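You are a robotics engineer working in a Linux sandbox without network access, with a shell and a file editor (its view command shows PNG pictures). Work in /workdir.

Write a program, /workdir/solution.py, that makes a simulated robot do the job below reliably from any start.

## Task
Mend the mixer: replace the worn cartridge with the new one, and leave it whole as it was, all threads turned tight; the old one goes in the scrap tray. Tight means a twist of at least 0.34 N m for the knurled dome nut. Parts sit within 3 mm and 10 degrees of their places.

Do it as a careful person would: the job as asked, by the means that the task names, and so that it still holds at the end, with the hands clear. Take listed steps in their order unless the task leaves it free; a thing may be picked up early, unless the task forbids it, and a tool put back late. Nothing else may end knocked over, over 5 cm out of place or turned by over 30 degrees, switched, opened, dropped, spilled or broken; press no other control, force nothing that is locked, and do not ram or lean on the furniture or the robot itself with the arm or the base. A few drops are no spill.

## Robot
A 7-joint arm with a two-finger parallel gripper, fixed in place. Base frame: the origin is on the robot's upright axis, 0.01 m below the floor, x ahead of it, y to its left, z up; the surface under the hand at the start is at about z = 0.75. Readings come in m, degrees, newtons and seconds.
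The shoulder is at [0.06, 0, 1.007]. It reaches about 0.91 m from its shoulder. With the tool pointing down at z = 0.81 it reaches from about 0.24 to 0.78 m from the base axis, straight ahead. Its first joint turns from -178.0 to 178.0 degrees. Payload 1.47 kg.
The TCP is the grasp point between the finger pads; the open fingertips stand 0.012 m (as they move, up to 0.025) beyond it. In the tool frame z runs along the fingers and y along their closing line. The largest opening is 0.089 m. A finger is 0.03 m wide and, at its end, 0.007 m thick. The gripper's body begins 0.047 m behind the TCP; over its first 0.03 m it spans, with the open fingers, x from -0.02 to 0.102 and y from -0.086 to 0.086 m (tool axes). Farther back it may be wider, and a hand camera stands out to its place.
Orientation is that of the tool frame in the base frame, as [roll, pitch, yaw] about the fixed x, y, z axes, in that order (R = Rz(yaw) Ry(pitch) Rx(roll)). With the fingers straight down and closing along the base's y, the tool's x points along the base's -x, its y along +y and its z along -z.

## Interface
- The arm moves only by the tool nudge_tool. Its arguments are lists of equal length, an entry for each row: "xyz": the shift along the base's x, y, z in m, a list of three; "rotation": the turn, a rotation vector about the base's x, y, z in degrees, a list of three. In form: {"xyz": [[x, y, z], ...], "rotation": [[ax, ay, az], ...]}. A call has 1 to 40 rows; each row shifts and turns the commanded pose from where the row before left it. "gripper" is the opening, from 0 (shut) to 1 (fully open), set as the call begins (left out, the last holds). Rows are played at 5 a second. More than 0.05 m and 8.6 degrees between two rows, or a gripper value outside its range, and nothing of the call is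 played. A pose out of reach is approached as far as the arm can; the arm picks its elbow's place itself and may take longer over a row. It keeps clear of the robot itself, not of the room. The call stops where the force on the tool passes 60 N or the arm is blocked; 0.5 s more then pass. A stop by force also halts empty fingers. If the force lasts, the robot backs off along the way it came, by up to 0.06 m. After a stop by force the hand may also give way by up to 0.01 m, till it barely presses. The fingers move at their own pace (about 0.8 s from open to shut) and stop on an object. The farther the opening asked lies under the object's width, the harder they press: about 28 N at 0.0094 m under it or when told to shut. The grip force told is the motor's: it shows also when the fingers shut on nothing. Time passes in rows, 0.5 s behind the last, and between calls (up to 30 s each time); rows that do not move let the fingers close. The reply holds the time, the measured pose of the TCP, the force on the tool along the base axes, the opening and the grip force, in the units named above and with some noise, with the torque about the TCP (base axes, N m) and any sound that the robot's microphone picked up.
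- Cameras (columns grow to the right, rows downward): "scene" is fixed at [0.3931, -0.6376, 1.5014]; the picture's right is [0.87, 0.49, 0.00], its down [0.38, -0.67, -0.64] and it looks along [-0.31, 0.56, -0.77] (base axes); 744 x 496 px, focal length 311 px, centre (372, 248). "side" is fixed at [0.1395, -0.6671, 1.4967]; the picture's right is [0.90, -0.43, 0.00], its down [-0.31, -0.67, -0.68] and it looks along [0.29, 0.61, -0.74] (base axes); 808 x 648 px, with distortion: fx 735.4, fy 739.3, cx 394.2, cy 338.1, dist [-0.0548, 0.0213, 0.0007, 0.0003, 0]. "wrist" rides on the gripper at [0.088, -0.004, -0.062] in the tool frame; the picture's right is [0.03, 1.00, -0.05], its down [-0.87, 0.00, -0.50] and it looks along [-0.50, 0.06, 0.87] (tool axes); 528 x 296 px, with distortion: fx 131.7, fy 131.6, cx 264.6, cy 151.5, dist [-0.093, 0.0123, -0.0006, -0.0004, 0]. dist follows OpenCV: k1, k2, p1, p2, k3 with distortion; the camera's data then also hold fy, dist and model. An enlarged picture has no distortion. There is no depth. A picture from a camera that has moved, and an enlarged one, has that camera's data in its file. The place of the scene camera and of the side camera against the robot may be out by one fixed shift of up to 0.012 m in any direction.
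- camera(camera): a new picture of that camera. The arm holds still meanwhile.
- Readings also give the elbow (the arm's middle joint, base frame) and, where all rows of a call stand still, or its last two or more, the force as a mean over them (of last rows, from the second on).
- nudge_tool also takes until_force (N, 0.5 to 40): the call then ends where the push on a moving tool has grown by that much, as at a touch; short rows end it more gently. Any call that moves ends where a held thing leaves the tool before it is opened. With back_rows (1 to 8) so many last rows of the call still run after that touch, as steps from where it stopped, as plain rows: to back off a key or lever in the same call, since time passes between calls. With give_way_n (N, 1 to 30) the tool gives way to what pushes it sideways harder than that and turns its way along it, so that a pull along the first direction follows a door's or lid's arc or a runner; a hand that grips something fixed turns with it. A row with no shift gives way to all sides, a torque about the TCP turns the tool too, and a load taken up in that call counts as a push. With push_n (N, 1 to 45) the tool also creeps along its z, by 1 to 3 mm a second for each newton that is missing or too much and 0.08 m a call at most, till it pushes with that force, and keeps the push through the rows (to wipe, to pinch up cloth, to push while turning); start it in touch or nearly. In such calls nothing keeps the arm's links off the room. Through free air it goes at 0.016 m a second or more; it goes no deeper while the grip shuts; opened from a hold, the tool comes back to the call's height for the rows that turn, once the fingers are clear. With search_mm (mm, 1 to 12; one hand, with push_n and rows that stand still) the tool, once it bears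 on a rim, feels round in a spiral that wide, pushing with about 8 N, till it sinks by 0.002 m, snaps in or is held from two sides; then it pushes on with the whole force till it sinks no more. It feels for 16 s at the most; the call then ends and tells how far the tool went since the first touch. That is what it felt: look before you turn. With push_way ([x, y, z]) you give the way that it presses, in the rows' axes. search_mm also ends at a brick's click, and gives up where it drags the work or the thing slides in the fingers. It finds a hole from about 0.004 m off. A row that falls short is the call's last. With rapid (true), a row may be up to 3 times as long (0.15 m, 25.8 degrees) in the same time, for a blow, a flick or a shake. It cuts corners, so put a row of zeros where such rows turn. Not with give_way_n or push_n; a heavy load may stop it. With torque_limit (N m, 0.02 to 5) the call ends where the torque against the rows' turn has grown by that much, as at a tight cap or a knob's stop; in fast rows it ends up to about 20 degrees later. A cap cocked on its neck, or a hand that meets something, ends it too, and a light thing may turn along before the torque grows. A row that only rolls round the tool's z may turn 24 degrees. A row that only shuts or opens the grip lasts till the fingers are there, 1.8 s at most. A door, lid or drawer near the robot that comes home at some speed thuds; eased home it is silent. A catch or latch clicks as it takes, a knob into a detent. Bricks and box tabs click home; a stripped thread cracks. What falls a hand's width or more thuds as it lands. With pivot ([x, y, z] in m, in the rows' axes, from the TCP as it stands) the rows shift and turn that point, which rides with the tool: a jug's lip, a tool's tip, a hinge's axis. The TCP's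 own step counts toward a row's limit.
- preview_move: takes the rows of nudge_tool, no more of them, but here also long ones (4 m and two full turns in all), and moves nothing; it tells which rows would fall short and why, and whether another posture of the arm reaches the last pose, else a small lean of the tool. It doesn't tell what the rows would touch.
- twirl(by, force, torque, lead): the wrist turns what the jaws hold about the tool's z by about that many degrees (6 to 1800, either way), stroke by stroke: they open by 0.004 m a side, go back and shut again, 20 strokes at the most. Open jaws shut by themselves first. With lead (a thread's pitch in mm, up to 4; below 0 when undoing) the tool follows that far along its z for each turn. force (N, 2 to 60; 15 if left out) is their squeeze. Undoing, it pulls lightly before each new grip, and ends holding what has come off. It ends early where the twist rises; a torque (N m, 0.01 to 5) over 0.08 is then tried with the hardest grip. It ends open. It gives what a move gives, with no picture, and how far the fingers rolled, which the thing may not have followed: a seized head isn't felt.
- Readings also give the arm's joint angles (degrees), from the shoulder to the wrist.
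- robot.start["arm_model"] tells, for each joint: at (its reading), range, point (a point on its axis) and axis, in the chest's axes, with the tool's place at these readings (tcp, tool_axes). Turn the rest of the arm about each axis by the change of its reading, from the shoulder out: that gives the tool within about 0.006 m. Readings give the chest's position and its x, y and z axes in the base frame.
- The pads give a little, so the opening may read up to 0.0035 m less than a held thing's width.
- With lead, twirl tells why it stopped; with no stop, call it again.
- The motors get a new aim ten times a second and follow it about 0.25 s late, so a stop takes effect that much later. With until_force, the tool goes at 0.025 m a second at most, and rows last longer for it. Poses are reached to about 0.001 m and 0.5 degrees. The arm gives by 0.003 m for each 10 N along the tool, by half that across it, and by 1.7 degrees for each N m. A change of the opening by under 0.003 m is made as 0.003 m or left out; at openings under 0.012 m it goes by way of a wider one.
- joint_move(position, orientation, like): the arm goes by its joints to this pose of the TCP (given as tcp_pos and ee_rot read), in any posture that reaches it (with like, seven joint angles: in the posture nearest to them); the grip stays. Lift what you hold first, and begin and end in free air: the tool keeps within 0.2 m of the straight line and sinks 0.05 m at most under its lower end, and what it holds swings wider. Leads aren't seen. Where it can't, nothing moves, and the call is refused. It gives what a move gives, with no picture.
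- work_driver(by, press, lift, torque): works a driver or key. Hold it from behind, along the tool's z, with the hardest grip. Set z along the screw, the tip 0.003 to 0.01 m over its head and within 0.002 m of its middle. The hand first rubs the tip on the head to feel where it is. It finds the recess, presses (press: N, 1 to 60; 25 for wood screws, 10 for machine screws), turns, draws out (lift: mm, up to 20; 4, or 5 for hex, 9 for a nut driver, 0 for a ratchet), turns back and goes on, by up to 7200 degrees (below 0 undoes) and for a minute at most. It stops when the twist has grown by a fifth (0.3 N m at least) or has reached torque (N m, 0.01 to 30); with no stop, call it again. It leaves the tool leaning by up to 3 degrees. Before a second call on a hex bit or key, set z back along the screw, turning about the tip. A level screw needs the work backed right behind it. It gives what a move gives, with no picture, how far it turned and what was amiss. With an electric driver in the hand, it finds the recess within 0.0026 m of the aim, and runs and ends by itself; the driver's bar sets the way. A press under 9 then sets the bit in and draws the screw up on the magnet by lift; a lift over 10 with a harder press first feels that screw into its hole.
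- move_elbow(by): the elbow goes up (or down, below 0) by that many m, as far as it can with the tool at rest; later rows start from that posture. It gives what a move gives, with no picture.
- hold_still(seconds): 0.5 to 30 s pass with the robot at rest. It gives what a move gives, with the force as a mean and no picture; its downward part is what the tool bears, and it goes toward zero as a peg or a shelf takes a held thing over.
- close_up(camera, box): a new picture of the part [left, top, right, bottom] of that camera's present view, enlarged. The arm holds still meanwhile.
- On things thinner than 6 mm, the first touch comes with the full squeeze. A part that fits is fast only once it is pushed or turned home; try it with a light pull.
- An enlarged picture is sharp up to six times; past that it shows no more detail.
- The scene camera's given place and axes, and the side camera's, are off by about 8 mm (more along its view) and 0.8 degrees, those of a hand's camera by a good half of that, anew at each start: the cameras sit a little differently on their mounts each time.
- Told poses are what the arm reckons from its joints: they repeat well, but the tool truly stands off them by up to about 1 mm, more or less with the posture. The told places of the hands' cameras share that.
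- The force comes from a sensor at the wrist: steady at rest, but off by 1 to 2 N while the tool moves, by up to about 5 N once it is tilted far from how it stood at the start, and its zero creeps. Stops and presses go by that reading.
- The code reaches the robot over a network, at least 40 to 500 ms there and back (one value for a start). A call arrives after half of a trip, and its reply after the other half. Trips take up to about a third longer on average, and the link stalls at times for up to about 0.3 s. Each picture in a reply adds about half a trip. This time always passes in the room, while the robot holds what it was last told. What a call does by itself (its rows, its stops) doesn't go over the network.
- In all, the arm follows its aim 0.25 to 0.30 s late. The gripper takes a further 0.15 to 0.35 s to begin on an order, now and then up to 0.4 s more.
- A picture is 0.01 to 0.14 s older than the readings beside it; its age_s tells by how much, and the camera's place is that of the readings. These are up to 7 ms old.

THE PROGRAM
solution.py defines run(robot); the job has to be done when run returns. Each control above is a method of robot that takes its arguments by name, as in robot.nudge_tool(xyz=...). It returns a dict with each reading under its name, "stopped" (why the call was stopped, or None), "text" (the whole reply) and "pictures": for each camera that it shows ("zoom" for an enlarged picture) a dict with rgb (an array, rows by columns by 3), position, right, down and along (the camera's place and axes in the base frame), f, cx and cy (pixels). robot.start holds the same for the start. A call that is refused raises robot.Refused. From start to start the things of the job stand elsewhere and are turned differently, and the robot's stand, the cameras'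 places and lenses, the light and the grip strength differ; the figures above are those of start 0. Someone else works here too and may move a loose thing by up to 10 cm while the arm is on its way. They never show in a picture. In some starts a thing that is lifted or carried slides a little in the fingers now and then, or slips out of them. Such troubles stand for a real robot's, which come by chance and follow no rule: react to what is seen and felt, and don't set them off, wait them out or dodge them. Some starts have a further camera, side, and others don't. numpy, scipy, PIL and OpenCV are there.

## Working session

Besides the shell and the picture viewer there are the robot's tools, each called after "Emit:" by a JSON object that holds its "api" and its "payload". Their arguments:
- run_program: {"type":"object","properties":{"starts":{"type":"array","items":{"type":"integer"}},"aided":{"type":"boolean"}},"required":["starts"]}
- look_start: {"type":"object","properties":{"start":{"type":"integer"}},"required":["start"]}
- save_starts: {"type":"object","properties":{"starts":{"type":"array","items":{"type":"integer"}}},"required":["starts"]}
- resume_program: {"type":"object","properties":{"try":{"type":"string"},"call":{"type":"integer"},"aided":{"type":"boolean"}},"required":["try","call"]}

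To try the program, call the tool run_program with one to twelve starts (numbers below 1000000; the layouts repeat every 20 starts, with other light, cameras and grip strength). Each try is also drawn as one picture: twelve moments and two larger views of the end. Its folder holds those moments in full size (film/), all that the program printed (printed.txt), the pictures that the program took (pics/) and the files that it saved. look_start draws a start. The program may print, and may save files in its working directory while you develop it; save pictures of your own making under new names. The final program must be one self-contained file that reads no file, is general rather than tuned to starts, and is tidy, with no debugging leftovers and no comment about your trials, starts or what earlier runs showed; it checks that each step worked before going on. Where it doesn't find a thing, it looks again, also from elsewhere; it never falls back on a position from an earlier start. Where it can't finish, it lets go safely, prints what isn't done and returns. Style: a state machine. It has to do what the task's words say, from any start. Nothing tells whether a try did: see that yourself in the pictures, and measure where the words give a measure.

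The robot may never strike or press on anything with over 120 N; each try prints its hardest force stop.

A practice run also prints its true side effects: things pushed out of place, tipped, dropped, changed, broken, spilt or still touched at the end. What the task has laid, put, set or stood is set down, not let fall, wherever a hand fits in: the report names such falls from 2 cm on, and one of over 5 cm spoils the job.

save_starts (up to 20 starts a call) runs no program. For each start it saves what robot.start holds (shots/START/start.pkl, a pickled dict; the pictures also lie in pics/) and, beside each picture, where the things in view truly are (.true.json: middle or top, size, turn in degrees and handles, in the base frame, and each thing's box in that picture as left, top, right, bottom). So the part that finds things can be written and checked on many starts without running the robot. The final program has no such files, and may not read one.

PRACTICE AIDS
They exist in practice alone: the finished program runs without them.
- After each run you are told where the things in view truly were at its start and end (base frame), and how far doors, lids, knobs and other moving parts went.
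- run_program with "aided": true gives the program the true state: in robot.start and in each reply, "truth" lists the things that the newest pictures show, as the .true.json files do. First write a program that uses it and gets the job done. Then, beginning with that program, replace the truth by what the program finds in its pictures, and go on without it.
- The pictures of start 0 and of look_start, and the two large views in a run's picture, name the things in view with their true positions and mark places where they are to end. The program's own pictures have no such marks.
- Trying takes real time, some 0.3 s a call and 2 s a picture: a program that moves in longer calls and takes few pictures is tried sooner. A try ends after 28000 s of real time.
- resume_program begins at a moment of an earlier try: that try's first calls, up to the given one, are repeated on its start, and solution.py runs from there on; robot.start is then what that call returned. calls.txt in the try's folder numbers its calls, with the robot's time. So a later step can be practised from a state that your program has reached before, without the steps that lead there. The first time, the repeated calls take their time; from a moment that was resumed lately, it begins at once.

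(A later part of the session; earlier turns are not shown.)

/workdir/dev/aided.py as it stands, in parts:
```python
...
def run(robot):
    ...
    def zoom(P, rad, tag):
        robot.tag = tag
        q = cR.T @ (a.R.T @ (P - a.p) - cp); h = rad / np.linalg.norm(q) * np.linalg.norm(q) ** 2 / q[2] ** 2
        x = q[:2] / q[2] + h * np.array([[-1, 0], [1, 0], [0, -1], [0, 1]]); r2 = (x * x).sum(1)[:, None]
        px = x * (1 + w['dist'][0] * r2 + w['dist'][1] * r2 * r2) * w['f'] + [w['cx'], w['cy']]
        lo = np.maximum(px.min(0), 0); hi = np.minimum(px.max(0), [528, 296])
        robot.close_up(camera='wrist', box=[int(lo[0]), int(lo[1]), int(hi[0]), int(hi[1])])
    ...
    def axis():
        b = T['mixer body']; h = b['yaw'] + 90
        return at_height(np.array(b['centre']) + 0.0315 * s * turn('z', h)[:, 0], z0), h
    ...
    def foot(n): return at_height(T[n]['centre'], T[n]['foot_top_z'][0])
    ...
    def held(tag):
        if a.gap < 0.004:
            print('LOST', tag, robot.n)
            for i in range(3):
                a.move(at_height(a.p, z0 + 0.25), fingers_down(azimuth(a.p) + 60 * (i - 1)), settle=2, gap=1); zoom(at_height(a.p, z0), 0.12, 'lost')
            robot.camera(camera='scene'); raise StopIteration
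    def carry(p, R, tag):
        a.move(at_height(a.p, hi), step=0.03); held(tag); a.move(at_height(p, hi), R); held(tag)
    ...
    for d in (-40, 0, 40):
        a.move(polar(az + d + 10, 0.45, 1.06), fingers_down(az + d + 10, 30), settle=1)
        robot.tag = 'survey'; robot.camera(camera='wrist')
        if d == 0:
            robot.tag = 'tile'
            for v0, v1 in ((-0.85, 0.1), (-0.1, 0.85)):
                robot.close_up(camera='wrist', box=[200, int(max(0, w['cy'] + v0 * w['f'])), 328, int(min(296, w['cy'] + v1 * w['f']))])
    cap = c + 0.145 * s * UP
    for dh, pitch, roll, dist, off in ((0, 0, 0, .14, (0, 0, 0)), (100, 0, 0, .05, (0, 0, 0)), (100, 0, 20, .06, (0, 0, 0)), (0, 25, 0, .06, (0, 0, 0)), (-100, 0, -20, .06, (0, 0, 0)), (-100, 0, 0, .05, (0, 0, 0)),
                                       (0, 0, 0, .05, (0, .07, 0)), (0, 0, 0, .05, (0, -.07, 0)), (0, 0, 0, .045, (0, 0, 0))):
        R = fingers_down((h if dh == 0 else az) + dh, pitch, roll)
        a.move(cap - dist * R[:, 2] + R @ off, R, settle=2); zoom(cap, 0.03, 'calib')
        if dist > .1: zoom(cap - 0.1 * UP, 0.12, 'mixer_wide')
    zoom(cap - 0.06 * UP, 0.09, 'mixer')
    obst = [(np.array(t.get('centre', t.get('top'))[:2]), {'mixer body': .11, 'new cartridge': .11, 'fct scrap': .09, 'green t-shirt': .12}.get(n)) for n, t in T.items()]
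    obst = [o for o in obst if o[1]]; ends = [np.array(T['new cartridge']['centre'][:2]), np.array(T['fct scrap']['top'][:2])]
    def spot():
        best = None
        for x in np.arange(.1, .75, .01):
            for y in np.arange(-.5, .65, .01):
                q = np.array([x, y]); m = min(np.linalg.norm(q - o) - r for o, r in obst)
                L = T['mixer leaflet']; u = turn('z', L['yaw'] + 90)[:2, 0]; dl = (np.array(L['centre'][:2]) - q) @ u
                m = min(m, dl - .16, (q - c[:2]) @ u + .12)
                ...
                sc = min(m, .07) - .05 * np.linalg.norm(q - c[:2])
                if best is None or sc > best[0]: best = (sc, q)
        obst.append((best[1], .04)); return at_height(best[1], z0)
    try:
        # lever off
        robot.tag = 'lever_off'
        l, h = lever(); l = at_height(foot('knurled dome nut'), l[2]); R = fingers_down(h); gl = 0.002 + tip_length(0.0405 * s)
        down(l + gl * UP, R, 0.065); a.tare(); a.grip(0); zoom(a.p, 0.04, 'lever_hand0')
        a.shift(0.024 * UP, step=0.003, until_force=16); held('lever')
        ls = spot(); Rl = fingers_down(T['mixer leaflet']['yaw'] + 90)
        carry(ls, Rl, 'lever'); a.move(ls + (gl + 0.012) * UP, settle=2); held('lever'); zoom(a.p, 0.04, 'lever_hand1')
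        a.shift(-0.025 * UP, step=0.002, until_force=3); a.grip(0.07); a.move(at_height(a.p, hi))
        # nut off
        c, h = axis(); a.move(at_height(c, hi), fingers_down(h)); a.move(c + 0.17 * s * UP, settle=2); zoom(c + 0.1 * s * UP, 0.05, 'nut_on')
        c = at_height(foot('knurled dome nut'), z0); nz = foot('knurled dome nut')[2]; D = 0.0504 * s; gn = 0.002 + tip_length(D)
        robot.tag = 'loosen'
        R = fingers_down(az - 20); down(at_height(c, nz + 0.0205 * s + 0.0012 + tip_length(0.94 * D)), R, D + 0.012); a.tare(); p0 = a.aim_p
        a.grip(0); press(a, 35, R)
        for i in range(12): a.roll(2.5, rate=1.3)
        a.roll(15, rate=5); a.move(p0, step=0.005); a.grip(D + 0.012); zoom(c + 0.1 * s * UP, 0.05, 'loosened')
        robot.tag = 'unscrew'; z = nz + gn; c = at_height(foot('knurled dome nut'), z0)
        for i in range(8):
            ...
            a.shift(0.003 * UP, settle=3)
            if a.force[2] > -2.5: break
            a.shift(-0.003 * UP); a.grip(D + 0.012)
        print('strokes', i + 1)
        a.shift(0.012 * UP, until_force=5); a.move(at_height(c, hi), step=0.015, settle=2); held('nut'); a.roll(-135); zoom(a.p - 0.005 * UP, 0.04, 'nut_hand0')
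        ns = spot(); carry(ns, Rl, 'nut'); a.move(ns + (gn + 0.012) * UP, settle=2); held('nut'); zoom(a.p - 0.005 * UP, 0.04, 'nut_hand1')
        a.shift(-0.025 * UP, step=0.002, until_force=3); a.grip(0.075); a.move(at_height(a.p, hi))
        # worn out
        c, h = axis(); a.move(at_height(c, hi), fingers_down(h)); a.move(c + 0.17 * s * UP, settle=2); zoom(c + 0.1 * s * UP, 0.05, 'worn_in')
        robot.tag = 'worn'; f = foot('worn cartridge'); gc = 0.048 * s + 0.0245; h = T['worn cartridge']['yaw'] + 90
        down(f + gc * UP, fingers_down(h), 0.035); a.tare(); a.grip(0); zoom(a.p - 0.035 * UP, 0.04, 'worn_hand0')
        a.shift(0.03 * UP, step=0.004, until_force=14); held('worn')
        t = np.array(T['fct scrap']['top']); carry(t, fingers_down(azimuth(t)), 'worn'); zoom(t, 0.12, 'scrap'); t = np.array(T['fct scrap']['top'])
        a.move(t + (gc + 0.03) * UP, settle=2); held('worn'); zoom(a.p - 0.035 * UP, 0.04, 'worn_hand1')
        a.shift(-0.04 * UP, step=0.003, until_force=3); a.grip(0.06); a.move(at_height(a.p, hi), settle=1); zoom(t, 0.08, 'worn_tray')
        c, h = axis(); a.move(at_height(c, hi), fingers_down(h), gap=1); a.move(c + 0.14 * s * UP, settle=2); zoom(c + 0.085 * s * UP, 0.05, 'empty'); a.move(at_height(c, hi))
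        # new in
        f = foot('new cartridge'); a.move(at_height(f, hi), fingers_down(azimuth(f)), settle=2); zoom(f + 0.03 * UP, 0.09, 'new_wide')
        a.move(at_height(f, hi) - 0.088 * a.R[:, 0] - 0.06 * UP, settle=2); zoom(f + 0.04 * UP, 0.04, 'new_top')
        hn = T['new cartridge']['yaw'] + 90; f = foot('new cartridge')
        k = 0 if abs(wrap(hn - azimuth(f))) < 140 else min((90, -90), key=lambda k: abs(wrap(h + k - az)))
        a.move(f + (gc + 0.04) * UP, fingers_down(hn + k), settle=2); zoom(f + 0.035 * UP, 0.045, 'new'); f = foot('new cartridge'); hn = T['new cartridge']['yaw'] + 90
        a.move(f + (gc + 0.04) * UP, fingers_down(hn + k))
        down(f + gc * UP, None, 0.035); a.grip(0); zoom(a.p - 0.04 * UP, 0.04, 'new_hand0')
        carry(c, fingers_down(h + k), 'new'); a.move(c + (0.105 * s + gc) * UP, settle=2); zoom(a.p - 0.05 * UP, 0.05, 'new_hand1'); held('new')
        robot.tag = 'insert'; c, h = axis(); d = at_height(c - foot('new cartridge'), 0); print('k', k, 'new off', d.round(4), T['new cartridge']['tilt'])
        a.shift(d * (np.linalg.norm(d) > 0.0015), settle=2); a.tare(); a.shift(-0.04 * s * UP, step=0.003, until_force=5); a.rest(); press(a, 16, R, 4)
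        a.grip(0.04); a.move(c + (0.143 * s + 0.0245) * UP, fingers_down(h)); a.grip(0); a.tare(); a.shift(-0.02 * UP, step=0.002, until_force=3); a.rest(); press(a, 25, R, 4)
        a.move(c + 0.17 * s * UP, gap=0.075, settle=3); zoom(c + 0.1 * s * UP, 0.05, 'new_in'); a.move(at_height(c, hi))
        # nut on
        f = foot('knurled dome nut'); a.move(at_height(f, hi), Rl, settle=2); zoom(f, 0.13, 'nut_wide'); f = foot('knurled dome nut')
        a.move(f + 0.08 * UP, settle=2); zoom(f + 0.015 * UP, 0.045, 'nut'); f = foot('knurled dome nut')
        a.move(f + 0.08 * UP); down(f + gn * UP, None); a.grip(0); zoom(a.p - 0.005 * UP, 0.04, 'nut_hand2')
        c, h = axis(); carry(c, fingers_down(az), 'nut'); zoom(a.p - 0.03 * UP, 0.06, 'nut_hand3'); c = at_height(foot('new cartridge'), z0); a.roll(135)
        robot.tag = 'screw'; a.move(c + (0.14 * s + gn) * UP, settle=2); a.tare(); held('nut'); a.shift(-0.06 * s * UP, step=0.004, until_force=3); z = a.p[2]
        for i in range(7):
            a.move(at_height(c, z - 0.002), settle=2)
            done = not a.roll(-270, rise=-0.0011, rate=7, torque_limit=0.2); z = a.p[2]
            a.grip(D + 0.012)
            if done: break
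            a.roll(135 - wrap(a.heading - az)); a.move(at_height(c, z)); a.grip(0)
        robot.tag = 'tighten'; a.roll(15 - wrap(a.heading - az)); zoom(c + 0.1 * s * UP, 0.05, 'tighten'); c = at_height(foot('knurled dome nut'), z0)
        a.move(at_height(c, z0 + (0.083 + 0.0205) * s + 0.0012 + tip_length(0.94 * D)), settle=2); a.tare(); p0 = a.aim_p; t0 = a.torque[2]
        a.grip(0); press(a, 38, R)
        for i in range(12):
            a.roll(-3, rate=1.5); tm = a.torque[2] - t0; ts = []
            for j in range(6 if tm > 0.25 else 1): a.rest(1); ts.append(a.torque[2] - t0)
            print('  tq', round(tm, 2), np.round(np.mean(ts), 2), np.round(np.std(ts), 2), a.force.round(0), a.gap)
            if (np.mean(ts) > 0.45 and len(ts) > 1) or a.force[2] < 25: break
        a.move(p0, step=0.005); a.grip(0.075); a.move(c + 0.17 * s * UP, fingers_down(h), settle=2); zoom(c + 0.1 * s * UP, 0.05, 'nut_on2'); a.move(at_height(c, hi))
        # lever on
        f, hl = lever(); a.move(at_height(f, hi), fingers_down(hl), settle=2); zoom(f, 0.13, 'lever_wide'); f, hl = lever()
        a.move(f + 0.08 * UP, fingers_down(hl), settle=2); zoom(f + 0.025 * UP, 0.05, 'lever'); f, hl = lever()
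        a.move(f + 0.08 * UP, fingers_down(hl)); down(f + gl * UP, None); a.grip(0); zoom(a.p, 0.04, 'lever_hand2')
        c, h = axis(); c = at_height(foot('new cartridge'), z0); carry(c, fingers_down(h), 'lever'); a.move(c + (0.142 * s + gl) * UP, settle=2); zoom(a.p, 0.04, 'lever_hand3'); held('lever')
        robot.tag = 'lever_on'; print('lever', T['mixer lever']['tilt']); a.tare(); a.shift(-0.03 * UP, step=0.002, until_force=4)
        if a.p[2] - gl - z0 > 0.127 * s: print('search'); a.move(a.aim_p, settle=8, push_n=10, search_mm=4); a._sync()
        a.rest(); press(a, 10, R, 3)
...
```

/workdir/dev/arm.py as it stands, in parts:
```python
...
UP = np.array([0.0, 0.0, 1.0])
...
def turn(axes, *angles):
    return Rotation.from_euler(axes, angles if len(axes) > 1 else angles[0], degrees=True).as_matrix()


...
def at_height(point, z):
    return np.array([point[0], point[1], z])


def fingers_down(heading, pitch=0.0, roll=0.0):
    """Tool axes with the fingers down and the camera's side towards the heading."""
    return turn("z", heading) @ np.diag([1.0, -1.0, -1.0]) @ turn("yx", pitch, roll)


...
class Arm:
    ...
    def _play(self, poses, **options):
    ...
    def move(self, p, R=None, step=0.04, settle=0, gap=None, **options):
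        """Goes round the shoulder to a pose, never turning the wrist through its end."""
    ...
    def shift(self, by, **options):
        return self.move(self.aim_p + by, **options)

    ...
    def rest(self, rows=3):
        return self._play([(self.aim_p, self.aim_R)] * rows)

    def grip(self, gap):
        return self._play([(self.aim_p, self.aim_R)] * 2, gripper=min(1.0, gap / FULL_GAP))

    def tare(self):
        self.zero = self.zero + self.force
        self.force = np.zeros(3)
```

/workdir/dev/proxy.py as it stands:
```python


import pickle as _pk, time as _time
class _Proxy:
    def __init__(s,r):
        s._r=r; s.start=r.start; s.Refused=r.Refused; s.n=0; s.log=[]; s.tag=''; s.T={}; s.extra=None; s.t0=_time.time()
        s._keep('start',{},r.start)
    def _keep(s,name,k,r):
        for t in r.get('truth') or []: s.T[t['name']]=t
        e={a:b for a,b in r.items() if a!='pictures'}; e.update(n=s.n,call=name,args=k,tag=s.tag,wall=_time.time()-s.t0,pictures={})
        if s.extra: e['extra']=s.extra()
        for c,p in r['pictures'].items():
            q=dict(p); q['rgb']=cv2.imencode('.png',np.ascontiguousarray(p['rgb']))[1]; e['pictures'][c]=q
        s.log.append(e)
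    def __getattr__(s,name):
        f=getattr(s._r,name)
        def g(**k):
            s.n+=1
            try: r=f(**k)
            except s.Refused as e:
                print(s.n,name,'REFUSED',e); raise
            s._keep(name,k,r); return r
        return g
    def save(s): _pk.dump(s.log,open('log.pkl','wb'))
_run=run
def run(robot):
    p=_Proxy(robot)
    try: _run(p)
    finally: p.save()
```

View /workdir/v/a.png

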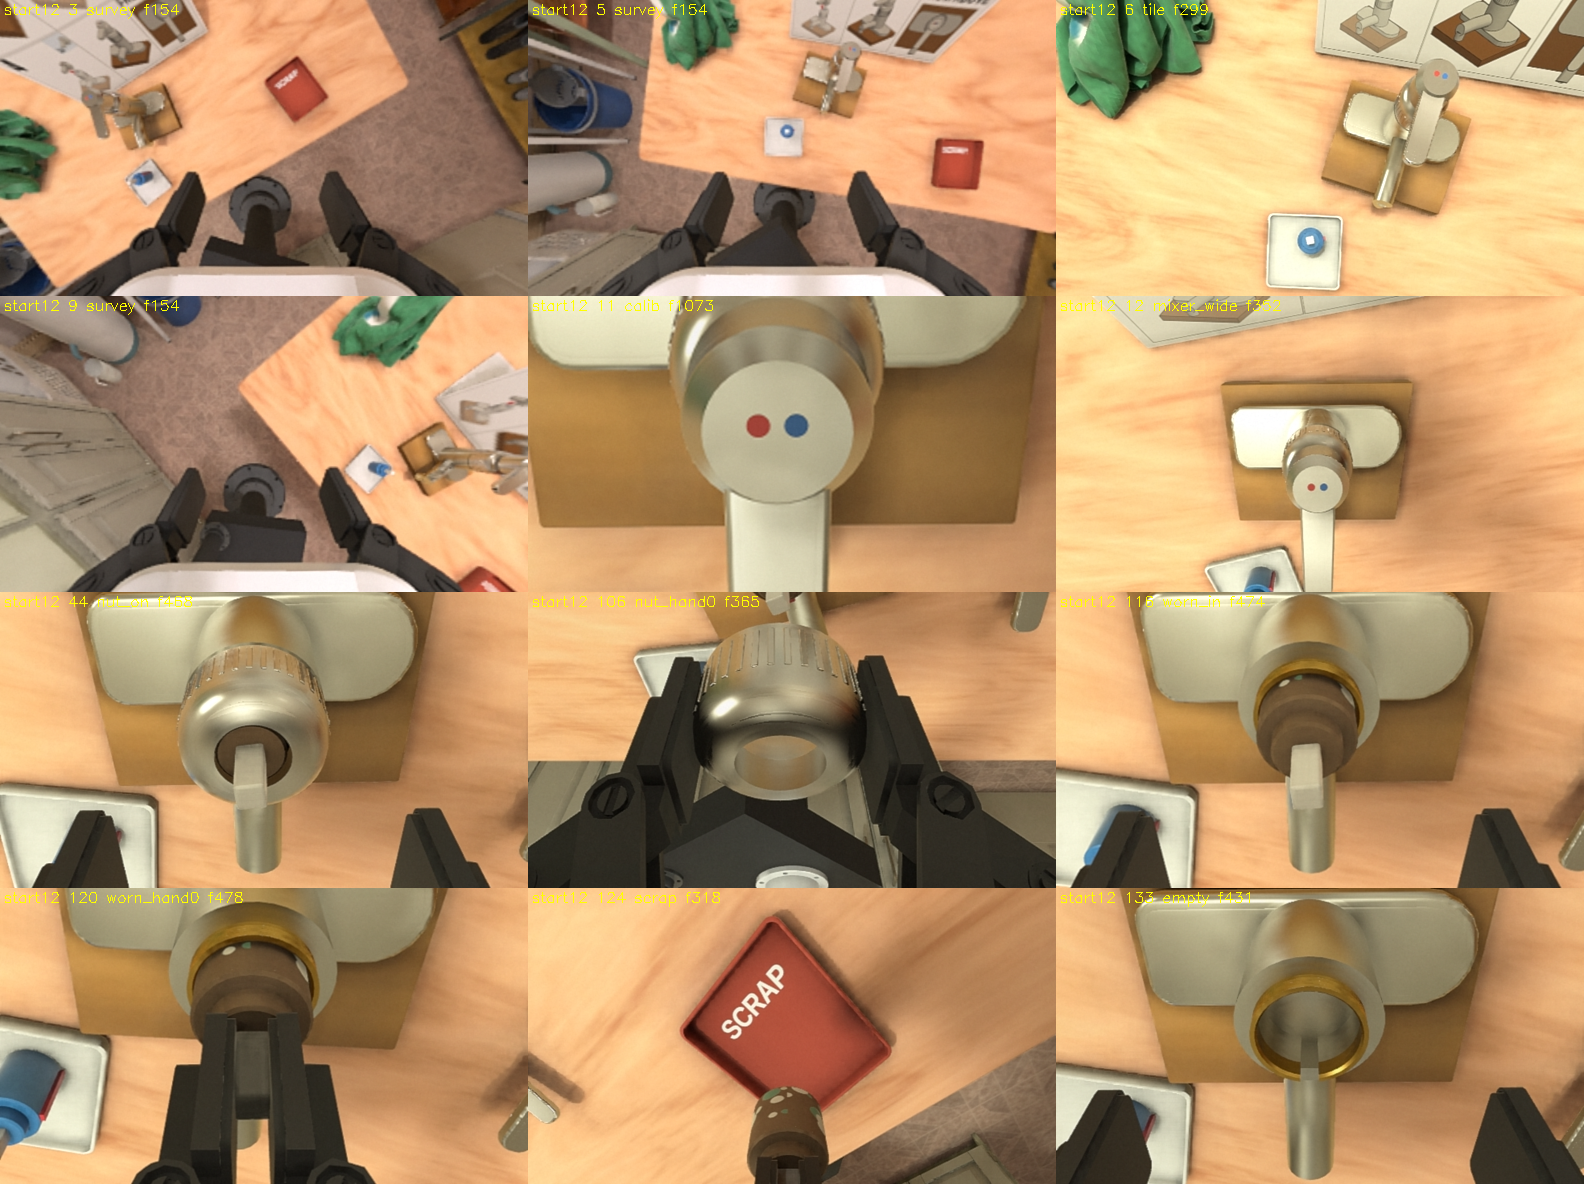

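View /workdir/v/b.png

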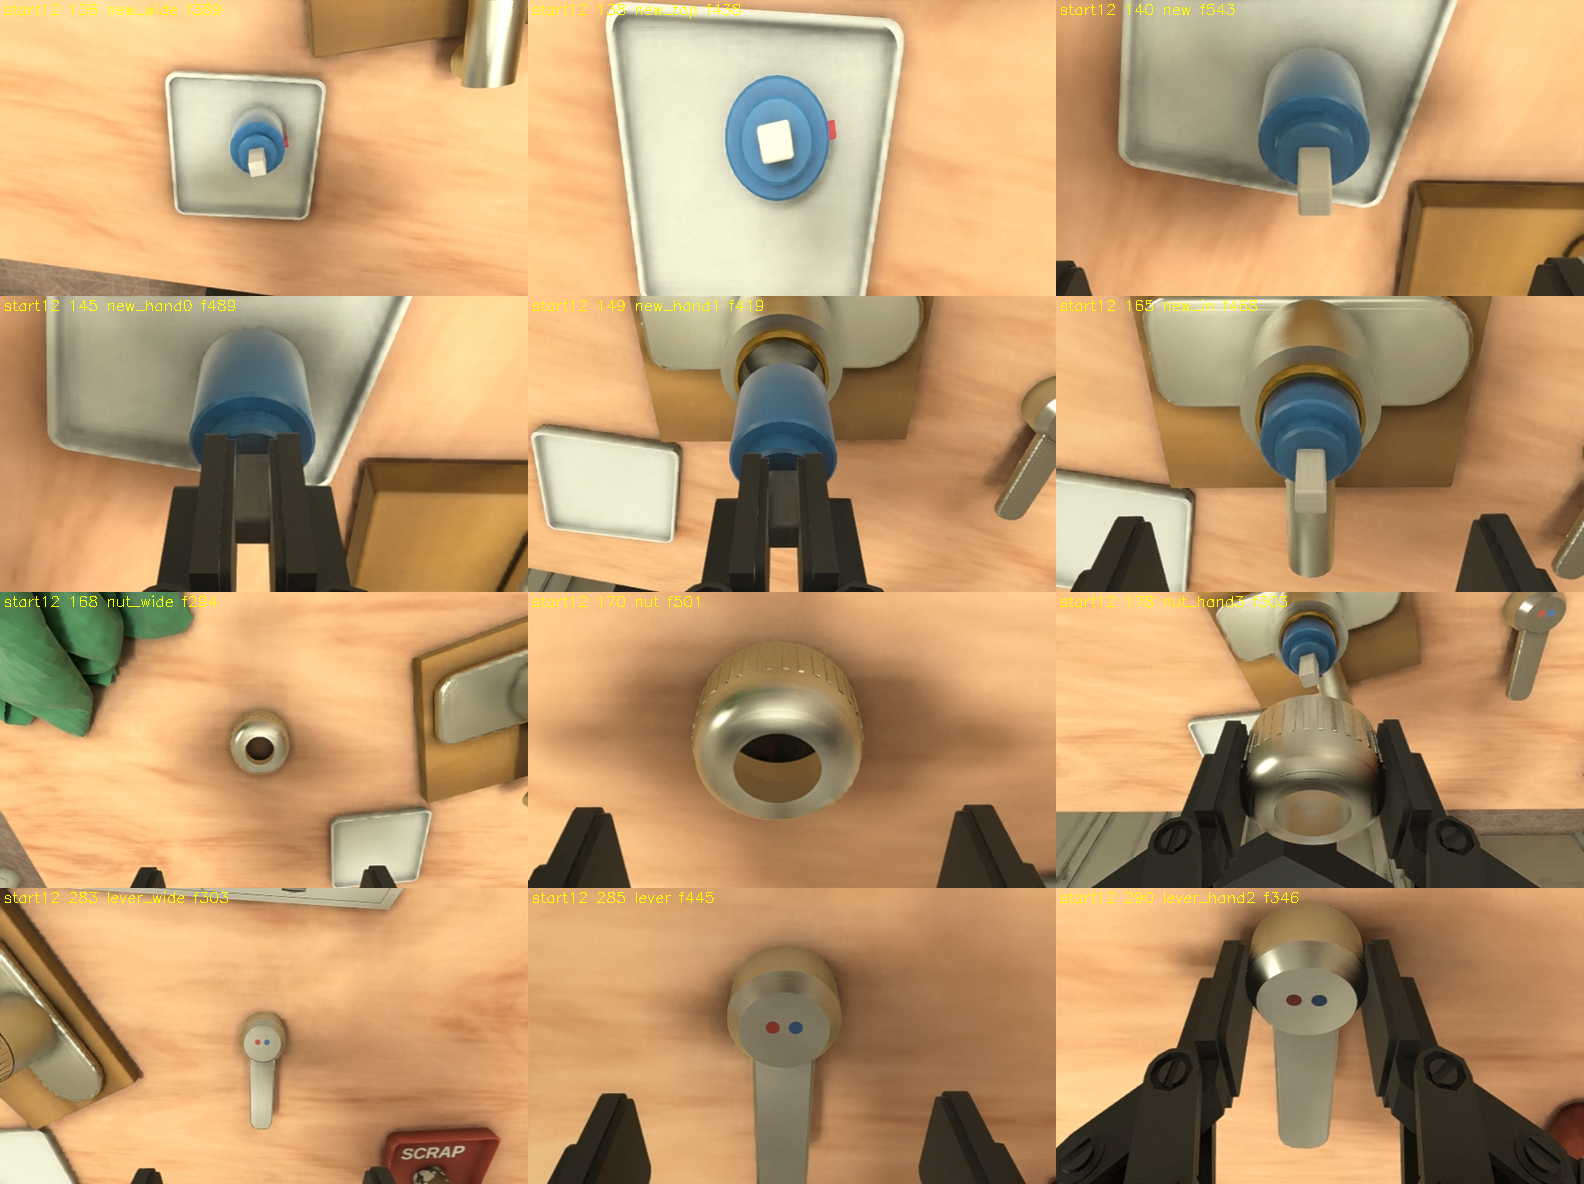

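```bash
cd /workdir && python3 lv.py 013_start12 286 292 | cut -c1-220; python3 - <<'E'
s=open('/workdir/dev/aided.py').read()
# calibration views: upright tool only, then a touch on the cap
a=s.index("    for dh, pitch, roll, dist, off in"); b=s.index("    obst = [(np.array")
s=s[:a]+'''    for dh, dist, off in ((0, .14, (0, 0, 0)), (0, .12, (-.08, 0, 0)), (0, .05, (-.02, .06, 0)), (0, .05, (-.02, -.06, 0)), (110, .05, (0, 0, 0)), (-110, .05, (0, 0, 0)), (0, .045, (0, 0, 0))):
        c, h = axis(); cap = c + 0.145 * s * UP
        R = fingers_down((h if dh == 0 else az) + dh)
        a.move(cap - dist * R[:, 2] + R @ off, R, settle=2); zoom(cap, 0.03, 'calib')
        if dist > .13: zoom(cap - 0.1 * UP, 0.12, 'mixer_wide')
    zoom(cap - 0.1 * UP, 0.09, 'mixer')
    robot.tag = 'touch'; a.grip(0); a.tare(); a.shift(-0.035 * UP, step=0.002, until_force=3); a.rest(); a.shift(-0.001 * UP, settle=3); a.shift(-0.001 * UP, settle=3); a.move(cap + 0.045 * UP, gap=0.065, settle=3)
'''+s[b:]
s=s.replace('''a.shift(0.024 * UP, step=0.003, until_force=16); held('lever')''','''ease(0.02, 'lever'); held('lever')''')
s=s.replace('''a.shift(0.03 * UP, step=0.004, until_force=14); held('worn')''','''ease(0.028, 'worn'); held('worn')''')
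s=s.replace('''    def carry(p, R, tag):''','''    def ease(by, tag):
        top = a.p[2] + by; fs = []
        for i in range(40):
            if a.p[2] > top: break
            a.shift(UP * float(np.clip(0.0004 * (7 + a.force[2]), -0.001, 0.003)), step=0.001, settle=3); fs.append(round(-a.force[2]))
            if a.force[2] < -4.5:
                R = a.aim_R; a._play([(a.aim_p, R @ turn('z', k)) for k in (3, 3, -3, -3, 0, 0, 0, 0)])
        print(tag, 'pull', fs)
    def carry(p, R, tag):''')
s=s.replace('''a.tare(); held('nut'); a.shift(-0.06 * s * UP''','''a.shift(at_height(foot('new cartridge') - foot('knurled dome nut'), 0), settle=2); a.tare(); held('nut'); a.shift(-0.06 * s * UP''')
s=s.replace("rate=7, torque_limit=0.2)","rate=7, torque_limit=0.15)")
for t in ("'nut_on')","'worn_in')","'empty')","'new_in')","'nut_on2')"):
    s=s.replace(t,t+"; zoom(c + 0.045 * s * UP, 0.09, 'board')")
open('/workdir/dev/aided.py','w').write(s)
E
cat dev/arm.py dev/aided.py dev/proxy.py > solution.py; python3 -c "import solution"
```

```text
286 lever  d(0,0,0;0) p(628.7,357.3,824.3) y51 g74.7 F(0,-0,-0.4) T-0.01 
287 lever  d(0,0,-40;0) p(629.6,357.3,785.0) y51 g74.7 F(-0,-0,0.0) T0.00 
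288 lever  d(0,0,-15;0) p(628.7,357.6,769.6) y51 g74.7 F(0,-0,-0.0) T0.00 
289 lever grip=0.0 d(0,0,0;0) p(628.8,357.6,769.8) y51 g40.7 F(0,-0,0.1) T0.00 
290 lever_han came=wrist,box=[204, 138, 332, 265] 
291 lever_han  d(-1,-1,181;-0) p(628.2,356.4,894.6) y51 g20.0 F(0,-0,-0.8) T0.00 STOP:stopped in row 5: the held thing left the  L(624,335,752;29,t90)
292 lever_han  d(-139,140,48;-66) p(489.1,494.9,942.3) y-15 g0.0 F(0,-0,-0.6) T-0.01 
```

Emit:
{"api": "run_program", "payload": {"starts": [1,2,3,4,5,6,7,8,9,10,11,12], "aided": true}}

```text
start 1: the program ran to its end; ended at 569 s after 319 calls; force stops 0; side effects: none; picture: runs/015_start1/film.png
truly, at the start (base frame, m): mixer body middle [0.447, -0.091, 0.789], turned -68.0 degrees; new cartridge middle [0.408, 0.158, 0.78], turned -97.0 degrees; knurled dome nut middle [0.479, -0.078, 0.847], turned -121.0 degrees; mixer lever middle [0.447, -0.09, 0.884], turned -68.0 degrees; fct scrap top [0.424, -0.403, 0.744], turned -70.0 degrees; scrap tray middle [0.424, -0.403, 0.751], turned -70.0 degrees
truly, at the end (base frame, m): mixer body middle [0.444, -0.091, 0.789], turned -68.0 degrees; new cartridge middle [0.475, -0.078, 0.847], turned -69.0 degrees; knurled dome nut middle [0.475, -0.078, 0.846], turned 149.0 degrees; mixer lever middle [0.444, -0.09, 0.884], turned -68.0 degrees; worn cartridge middle [0.424, -0.403, 0.78], turned -138.0 degrees; fct scrap top [0.424, -0.403, 0.744], turned -70.0 degrees; mixer leaflet middle [0.753, -0.044, 0.866], turned -81.0 degrees; white spares tray middle [0.435, 0.166, 0.746], turned -76.0 degrees; scrap tray middle [0.424, -0.403, 0.751], turned -70.0 degrees
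lever pull [7, 2, 2, 2, 2, 2, 2, 2, 2, 2, 2]
strokes 4
worn pull [4, 4, 4, 5, 5, 3, 3, 3, 1, 1, 1, 1, 1, 2, 1]
k 0 new off [ 0.0012 -0.0004  0.    ] 0
  tq 0.34 0.08 0.15 [-2. -0. 37.] 0.0531
  tq 0.22 0.4 0.0 [-2. -0. 37.] 0.0531
  tq 0.69 0.27 0.12 [-2. -0. 37.] 0.0531
  tq 0.67 0.42 0.08 [-2. -0. 37.] 0.0528
  tq 0.52 0.18 0.27 [-2. -0. 38.] 0.0525
  tq 0.46 0.23 0.14 [-3.  0. 39.] 0.0516
  tq 0.69 0.52 0.15 [-1. -2. 38.] 0.0516
lever 0
['pop', 'snap'] wall 793

start 2: the program ran to its end; ended at 370 s after 217 calls; force stops 0; side effects: none; picture: runs/015_start2/film.png
truly, at the start (base frame, m): mixer body middle [0.441, 0.184, 0.783], turned -44.0 degrees; new cartridge middle [0.357, 0.388, 0.775], turned 101.0 degrees; knurled dome nut middle [0.464, 0.208, 0.839], turned -44.0 degrees; mixer lever middle [0.441, 0.184, 0.876], turned -44.0 degrees; fct scrap top [0.636, -0.151, 0.74], turned -62.0 degrees
truly, at the end (base frame, m): mixer body middle [0.441, 0.184, 0.783], turned -44.0 degrees; new cartridge middle [0.463, 0.207, 0.849], turned -44.0 degrees; knurled dome nut middle [0.2, 0.494, 0.752], turned -149.0 degrees; mixer lever middle [0.564, 0.06, 0.754], turned -54.0 degrees; worn cartridge middle [0.637, -0.152, 0.774], turned -105.0 degrees; fct scrap top [0.636, -0.151, 0.74], turned -62.0 degrees; white spares tray middle [0.353, 0.38, 0.742], turned -34.0 degrees; mixer leaflet middle [0.739, 0.295, 0.868], turned -54.0 degrees
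lever pull [5, 1, 0, 1, 0, 1, 1, 0]
strokes 4
worn pull [5, 8, 6, 6, 8, 6, 6, 6, 6, 7, 1, 1, 1, 1, 1, 1]
k 0 new off [-0.0001 -0.0002  0.    ] 0
LOST nut 210
['pop', 'thud'] wall 474

start 3: the program ran to its end; ended at 485 s after 314 calls; force stops 0; side effects: none; picture: runs/015_start3/film.png
truly, at the start (base frame, m): mixer body middle [0.375, 0.074, 0.781], turned -81.0 degrees; new cartridge middle [0.354, 0.287, 0.773], turned 167.0 degrees; knurled dome nut middle [0.406, 0.079, 0.836], turned -63.0 degrees; mixer lever middle [0.375, 0.074, 0.87], turned -81.0 degrees; fct scrap top [0.502, -0.224, 0.74], turned -94.0 degrees
truly, at the end (base frame, m): mixer body middle [0.375, 0.076, 0.781], turned -81.0 degrees; new cartridge middle [0.405, 0.081, 0.836], turned -82.0 degrees; knurled dome nut middle [0.406, 0.081, 0.834], turned 107.0 degrees; mixer lever middle [0.375, 0.076, 0.87], turned -81.0 degrees; worn cartridge middle [0.503, -0.224, 0.773], turned -117.0 degrees; fct scrap top [0.502, -0.224, 0.74], turned -94.0 degrees; white spares tray middle [0.379, 0.273, 0.742], turned -79.0 degrees; mixer leaflet middle [0.76, 0.084, 0.865], turned -76.0 degrees; scrap tray middle [0.502, -0.224, 0.747], turned -94.0 degrees
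lever pull [0, 0, 1, 0, 0, 0, 1, 1, 1]
strokes 4
worn pull [8, 6, 6, 6, 6, 5, 5, 1, 1, 1, 1, 1, 1]
k 90 new off [0.0011 0.0009 0.    ] 0
  tq 0.63 0.34 0.18 [ 0.  0. 36.] 0.05
  tq 0.49 0.3 0.04 [-1. -1. 35.] 0.0505
  tq 0.74 0.42 0.21 [ 1.  1. 35.] 0.0505
  tq 0.8 0.35 0.18 [ 1.  2. 34.] 0.0505
  tq 0.78 0.21 0.11 [ 1.  0. 33.] 0.0505
  tq -0.12 -0.1 0.0 [ 4.  3. 17.] 0.05
lever 0
search
['pop', 'snap'] wall 694

start 4: the program ran to its end; ended at 496 s after 312 calls; force stops 0; side effects: none; picture: runs/015_start4/film.png
truly, at the start (base frame, m): mixer body middle [0.488, -0.191, 0.783], turned -67.0 degrees; new cartridge middle [0.393, 0.121, 0.775], turned 98.0 degrees; knurled dome nut middle [0.518, -0.179, 0.837], turned -67.0 degrees; mixer lever middle [0.488, -0.191, 0.873], turned -67.0 degrees; fct scrap top [0.452, -0.456, 0.741], turned -67.0 degrees; white spares tray middle [0.399, 0.111, 0.743], turned -68.0 degrees; green t-shirt middle [0.656, 0.262, 0.772], its own corners (two of the hem, then the upper outer ends) [[0.576, 0.266, 0.74], [0.652, 0.284, 0.739], [0.675, 0.163, 0.738], [0.596, 0.334, 0.74]], the middle of its top edge [0.75, 0.21, 0.739], 17% lying open
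truly, at the end (base frame, m): mixer body middle [0.486, -0.191, 0.783], turned -70.0 degrees; new cartridge middle [0.515, -0.181, 0.839], turned -70.0 degrees; knurled dome nut middle [0.516, -0.18, 0.837], turned 95.0 degrees; mixer lever middle [0.486, -0.191, 0.874], turned -70.0 degrees; worn cartridge middle [0.452, -0.458, 0.774], turned -139.0 degrees; fct scrap top [0.452, -0.456, 0.741], turned -67.0 degrees; mixer leaflet middle [0.763, -0.198, 0.861], turned -90.0 degrees; scrap tray middle [0.452, -0.456, 0.747], turned -67.0 degrees; white spares tray middle [0.399, 0.111, 0.743], turned -68.0 degrees
lever pull [1, 1, 1, 1, 1, 1, 1, 1]
strokes 5
worn pull [5, 6, 5, 5, 3, 1, 0, 0, 0, 0, 0, 0]
k -90 new off [0.0015 0.0005 0.    ] 0
  tq 0.35 0.24 0.04 [-1.  2. 38.] 0.05
  tq 0.48 0.09 0.3 [-0.  1. 36.] 0.0504
  tq 0.19 0.27 0.0 [-1.  1. 36.] 0.0504
  tq 0.87 0.34 0.32 [-1.  2. 36.] 0.0504
  tq 0.97 0.48 0.14 [-2.  2. 37.] 0.0508
lever 0
['pop'] wall 704

start 5: the program ran to its end; ended at 448 s after 292 calls; force stops 0; side effects: none; picture: runs/015_start5/film.png
truly, at the start (base frame, m): mixer body middle [0.427, 0.122, 0.79], turned -61.0 degrees; new cartridge middle [0.366, 0.319, 0.782], turned -49.0 degrees; knurled dome nut middle [0.455, 0.137, 0.846], turned -109.0 degrees; mixer lever middle [0.427, 0.122, 0.88], turned -61.0 degrees; fct scrap top [0.668, -0.223, 0.749], turned -90.0 degrees
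truly, at the end (base frame, m): mixer body middle [0.424, 0.12, 0.79], turned -63.0 degrees; new cartridge middle [0.451, 0.135, 0.846], turned -64.0 degrees; knurled dome nut middle [0.452, 0.135, 0.844], turned 66.0 degrees; mixer lever middle [0.424, 0.12, 0.882], turned -63.0 degrees; worn cartridge middle [0.668, -0.223, 0.782], turned -110.0 degrees; fct scrap top [0.668, -0.223, 0.749], turned -90.0 degrees; white spares tray middle [0.394, 0.326, 0.75], turned -31.0 degrees; mixer leaflet middle [0.763, 0.2, 0.87], turned -59.0 degrees
lever pull [1, 1, 1, 1, 1, 1, 1, 1, 1]
strokes 3
worn pull [6, 6, 5, 6, 4, 2, 0, 0, 0, 0, 0, 0]
k 0 new off [ 0.0006 -0.0001  0.    ] 0
  tq 0.1 0.15 0.0 [-1.  0. 36.] 0.0488
  tq 0.31 0.24 0.05 [-1. -1. 37.] 0.0488
  tq 0.41 0.22 0.15 [-1. -2. 37.] 0.0488
  tq 0.53 0.32 0.11 [-1. -2. 37.] 0.0488
  tq 0.71 0.46 0.11 [-2. -2. 37.] 0.0491
lever 0
['pop'] wall 683

start 6: the program ran to its end; ended at 500 s after 276 calls; force stops 0; side effects: none; picture: runs/015_start6/film.png
truly, at the start (base frame, m): mixer body middle [0.498, 0.127, 0.798], turned -50.0 degrees; new cartridge middle [0.309, 0.296, 0.789], turned 168.0 degrees; knurled dome nut middle [0.523, 0.149, 0.855], turned -50.0 degrees; mixer lever middle [0.498, 0.128, 0.893], turned -50.0 degrees; fct scrap top [0.608, -0.076, 0.754], turned -22.0 degrees; scrap tray middle [0.608, -0.076, 0.761], turned -22.0 degrees; white spares tray middle [0.295, 0.317, 0.756], turned -101.0 degrees
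truly, at the end (base frame, m): mixer body middle [0.496, 0.124, 0.798], turned -52.0 degrees; new cartridge middle [0.521, 0.144, 0.865], turned -52.0 degrees; knurled dome nut middle [0.399, 0.415, 0.766], turned -34.0 degrees; mixer lever middle [0.235, 0.45, 0.768], turned -53.0 degrees; worn cartridge middle [0.607, -0.078, 0.789], turned -98.0 degrees; fct scrap top [0.608, -0.076, 0.754], turned -22.0 degrees; mixer leaflet middle [0.702, 0.351, 0.876], turned -53.0 degrees; scrap tray middle [0.608, -0.076, 0.761], turned -22.0 degrees; white spares tray middle [0.295, 0.317, 0.756], turned -101.0 degrees
lever pull [5, 2, 1, 2, 2, 2, 2, 2, 2, 2]
strokes 5
worn pull [5, 6, 6, 6, 6, 6, 6, 6, 6, 6, 6, 6, 6, 6, 6, 6, 6, 6, 6, 6, 6, 6, 6, 6, 6, 6, 6, 6, 6, 6, 7, 6, 6, 6, 6, 1, 1, 1, 1, 1]
k -90 new off [0.0015 0.0017 0.    ] 0
LOST nut 269
['pop', 'thud'] wall 685

start 7: the program ran to its end; ended at 336 s after 211 calls; force stops 0; side effects: none; picture: runs/015_start7/film.png
truly, at the start (base frame, m): mixer body middle [0.38, 0.341, 0.784], turned -7.0 degrees; new cartridge middle [0.136, 0.438, 0.775], turned -80.0 degrees; knurled dome nut middle [0.384, 0.376, 0.843], turned -7.0 degrees; mixer lever middle [0.38, 0.342, 0.882], turned -7.0 degrees; fct scrap top [0.507, 0.185, 0.739], turned -26.0 degrees; white spares tray middle [0.151, 0.451, 0.741], turned -21.0 degrees
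truly, at the end (base frame, m): mixer body middle [0.379, 0.34, 0.784], turned -8.0 degrees; new cartridge middle [0.383, 0.373, 0.845], turned -8.0 degrees; knurled dome nut middle [0.693, 0.14, 0.752], turned -82.0 degrees; mixer lever middle [0.632, 0.231, 0.754], turned -30.0 degrees; worn cartridge middle [0.506, 0.186, 0.775], turned -67.0 degrees; fct scrap top [0.507, 0.185, 0.739], turned -26.0 degrees; scrap tray middle [0.507, 0.185, 0.745], turned -26.0 degrees
lever pull [5, 1, 1, 1, 1, 1, 1, 1]
strokes 4
worn pull [7, 6, 6, 6, 6, 6, 5, 5, 5, 0, 0, 0, 0, 0]
k 0 new off [ 0.0008 -0.0008  0.    ] 0
LOST nut 204
['pop'] wall 469

start 8: the program ran to its end; ended at 322 s after 204 calls; force stops 0; side effects: none; picture: runs/015_start8/film.png
truly, at the start (base frame, m): mixer body middle [0.518, 0.089, 0.787], turned -41.0 degrees; new cartridge middle [0.38, 0.305, 0.779], turned 66.0 degrees; knurled dome nut middle [0.538, 0.112, 0.839], turned 121.0 degrees; mixer lever middle [0.518, 0.089, 0.873], turned -41.0 degrees; fct scrap top [0.677, -0.094, 0.747], turned -71.0 degrees; white spares tray middle [0.379, 0.333, 0.749], turned -2.0 degrees; mixer leaflet middle [0.739, 0.371, 0.867], turned -48.0 degrees
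truly, at the end (base frame, m): mixer body middle [0.518, 0.089, 0.787], turned -41.0 degrees; new cartridge middle [0.537, 0.111, 0.84], turned -41.0 degrees; knurled dome nut middle [0.541, 0.255, 0.758], turned 49.0 degrees; mixer lever middle [0.677, 0.05, 0.76], turned -48.0 degrees; worn cartridge middle [0.678, -0.095, 0.779], turned -98.0 degrees; fct scrap top [0.677, -0.094, 0.747], turned -71.0 degrees; scrap tray middle [0.677, -0.094, 0.754], turned -71.0 degrees; mixer leaflet middle [0.739, 0.371, 0.867], turned -48.0 degrees; white spares tray middle [0.379, 0.333, 0.749], turned -2.0 degrees
lever pull [0, 0, 1, 0, 0, 0, 0, 1]
strokes 4
worn pull [2, 2, 2, 2, 1, 1, 0, 1, 0, 1, 1, 1, 0]
k 0 new off [0.     0.0011 0.    ] 0
LOST nut 197
['pop'] wall 443

start 9: the program ran to its end; ended at 644 s after 349 calls; force stops 0; side effects: none; picture: runs/015_start9/film.png
truly, at the start (base frame, m): mixer body middle [0.446, 0.291, 0.778], turned -73.0 degrees; new cartridge middle [0.271, 0.421, 0.769], turned -130.0 degrees; knurled dome nut middle [0.478, 0.301, 0.834], turned -73.0 degrees; mixer lever middle [0.446, 0.291, 0.871], turned -73.0 degrees; fct scrap top [0.628, 0.125, 0.735], turned -46.0 degrees
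truly, at the end (base frame, m): mixer body middle [0.44, 0.291, 0.778], turned -81.0 degrees; new cartridge middle [0.472, 0.296, 0.835], turned -81.0 degrees; knurled dome nut middle [0.473, 0.296, 0.834], turned -105.0 degrees; mixer lever middle [0.441, 0.291, 0.871], turned -81.0 degrees; worn cartridge middle [0.629, 0.125, 0.769], turned -78.0 degrees; fct scrap top [0.628, 0.125, 0.735], turned -46.0 degrees; mixer leaflet middle [0.586, 0.562, 0.861], turned -38.0 degrees; scrap tray middle [0.628, 0.125, 0.742], turned -46.0 degrees; white spares tray middle [0.245, 0.425, 0.737], turned -34.0 degrees
lever pull [1, 1, 1, 1, 1, 1, 1, 1]
strokes 4
worn pull [7, 6, 6, 6, 6, 6, 6, 6, 6, 6, 6, 6, 6, 6, 6, 6, 6, 6, 6, 6, 6, 6, 6, 7, 6, 6, 7, 1, 1, 1, 1, 1, 1]
k 0 new off [ 0.0002 -0.0002  0.    ] 0
  tq 0.08 0.08 0.0 [-2. -0. 36.] 0.0509
  tq 0.2 -0.11 0.0 [-2.  0. 36.] 0.0509
  tq 0.25 0.34 0.0 [-3. -0. 36.] 0.0509
  tq 0.35 0.24 0.05 [-2.  0. 36.] 0.0506
  tq 0.61 0.36 0.08 [-2.  0. 36.] 0.0506
  tq 0.67 0.41 0.09 [-1.  1. 36.] 0.0506
  tq 0.82 0.5 0.08 [-0.  0. 37.] 0.0506
lever 0
['pop', 'snap'] wall 891

start 10: the program ran to its end; ended at 610 s after 329 calls; force stops 0; side effects: none; picture: runs/015_start10/film.png
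truly, at the start (base frame, m): mixer body middle [0.473, -0.267, 0.782], turned -96.0 degrees; new cartridge middle [0.444, 0.025, 0.772], turned 0.0 degrees; knurled dome nut middle [0.508, -0.271, 0.84], turned -96.0 degrees; mixer lever middle [0.473, -0.268, 0.879], turned -96.0 degrees; fct scrap top [0.446, -0.478, 0.737], turned -98.0 degrees
truly, at the end (base frame, m): mixer body middle [0.469, -0.268, 0.782], turned -100.0 degrees; new cartridge middle [0.502, -0.273, 0.842], turned -100.0 degrees; knurled dome nut middle [0.503, -0.274, 0.84], turned -24.0 degrees; mixer lever middle [0.469, -0.268, 0.879], turned -99.0 degrees; worn cartridge middle [0.446, -0.478, 0.773], turned -141.0 degrees; fct scrap top [0.446, -0.478, 0.737], turned -98.0 degrees; mixer leaflet middle [0.733, -0.199, 0.857], turned -95.0 degrees; scrap tray middle [0.446, -0.478, 0.744], turned -98.0 degrees; white spares tray middle [0.471, 0.04, 0.738], turned -82.0 degrees
lever pull [7, 2, 2, 2, 1, 2, 2, 2, 2]
strokes 4
worn pull [7, 5, 6, 5, 5, 5, 5, 6, 1, 1, 1, 1, 1, 1]
k 0 new off [0.0002 0.0004 0.    ] 0
  tq 0.4 0.25 0.09 [-1.  1. 38.] 0.0544
  tq 0.5 0.37 0.15 [-0.  1. 36.] 0.0544
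  tq 0.69 0.41 0.19 [-0.  0. 36.] 0.0544
  tq 0.71 0.38 0.19 [-0.  1. 36.] 0.0544
  tq 0.39 0.12 0.03 [ 1.  0. 35.] 0.0544
  tq 0.34 0.23 0.06 [-2. -0. 34.] 0.054
  tq 0.3 0.23 0.02 [ 1. -1. 23.] 0.0544
lever 0
search
['pop', 'snap'] wall 849

start 11: the program ran to its end; ended at 437 s after 227 calls; force stops 0; side effects: none; picture: runs/015_start11/film.png
truly, at the start (base frame, m): mixer body middle [0.533, 0.389, 0.781], turned -30.0 degrees; new cartridge middle [0.213, 0.493, 0.772], turned -109.0 degrees; knurled dome nut middle [0.549, 0.417, 0.835], turned 34.0 degrees; mixer lever middle [0.533, 0.389, 0.871], turned -30.0 degrees; fct scrap top [0.616, 0.177, 0.739], turned -52.0 degrees; scrap tray middle [0.616, 0.177, 0.745], turned -52.0 degrees
truly, at the end (base frame, m): mixer body middle [0.534, 0.387, 0.781], turned -31.0 degrees; new cartridge middle [0.55, 0.413, 0.837], turned -31.0 degrees; knurled dome nut middle [0.132, 0.64, 0.75], turned -45.0 degrees; mixer lever middle [0.373, 0.453, 0.753], turned -35.0 degrees; worn cartridge middle [0.618, 0.175, 0.772], turned -72.0 degrees; fct scrap top [0.617, 0.177, 0.739], turned -52.0 degrees; green t-shirt middle [0.152, 0.796, 0.77], its own corners (two of the hem, then the upper outer ends) [[0.102, 0.733, 0.738], [0.131, 0.805, 0.737], [0.243, 0.753, 0.736], [0.059, 0.789, 0.738]], the middle of its top edge [0.249, 0.842, 0.737], 17% lying open; white spares tray middle [0.186, 0.496, 0.741], turned -55.0 degrees
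lever pull [3, 1, 1, 1, 1, 1, 1, 1, 1]
strokes 4
worn pull [6, 6, 7, 6, 6, 6, 5, 6, 5, 6, 6, 6, 6, 6, 5, 5, 1, 1, 1, 1, 1, 1]
k 0 new off [0.0004 0.0013 0.    ] 0
LOST nut 220
['pop'] wall 599

start 12: the program ran to its end; ended at 488 s after 284 calls; force stops 0; side effects: none; picture: runs/015_start12/film.png
truly, at the start (base frame, m): mixer body middle [0.479, 0.465, 0.781], turned -51.0 degrees; new cartridge middle [0.325, 0.428, 0.773], turned 68.0 degrees; knurled dome nut middle [0.504, 0.485, 0.835], turned -51.0 degrees; mixer lever middle [0.479, 0.465, 0.871], turned -51.0 degrees; fct scrap top [0.674, 0.097, 0.74], turned -36.0 degrees; white spares tray middle [0.308, 0.422, 0.741], turned -36.0 degrees; scrap tray middle [0.674, 0.097, 0.747], turned -36.0 degrees
truly, at the end (base frame, m): mixer body middle [0.481, 0.467, 0.781], turned -55.0 degrees; new cartridge middle [0.506, 0.485, 0.836], turned -55.0 degrees; knurled dome nut middle [0.507, 0.486, 0.835], turned -60.0 degrees; mixer lever middle [0.481, 0.467, 0.872], turned -55.0 degrees; worn cartridge middle [0.675, 0.096, 0.773], turned -81.0 degrees; fct scrap top [0.674, 0.097, 0.74], turned -36.0 degrees; mixer leaflet middle [0.677, 0.573, 0.861], turned -43.0 degrees; white spares tray middle [0.308, 0.422, 0.741], turned -36.0 degrees
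lever pull [0, 1, 1, 1, 1, 1, 1, 1, 1]
strokes 4
worn pull [6, 6, 6, 5, 4, 4, 0, 0, 0, 0, 0, 0]
k 0 new off [-0.0002  0.0001  0.    ] 0
  tq 0.77 0.67 0.03 [-1. -3. 38.] 0.0503
lever 0
['pop'] wall 712
```

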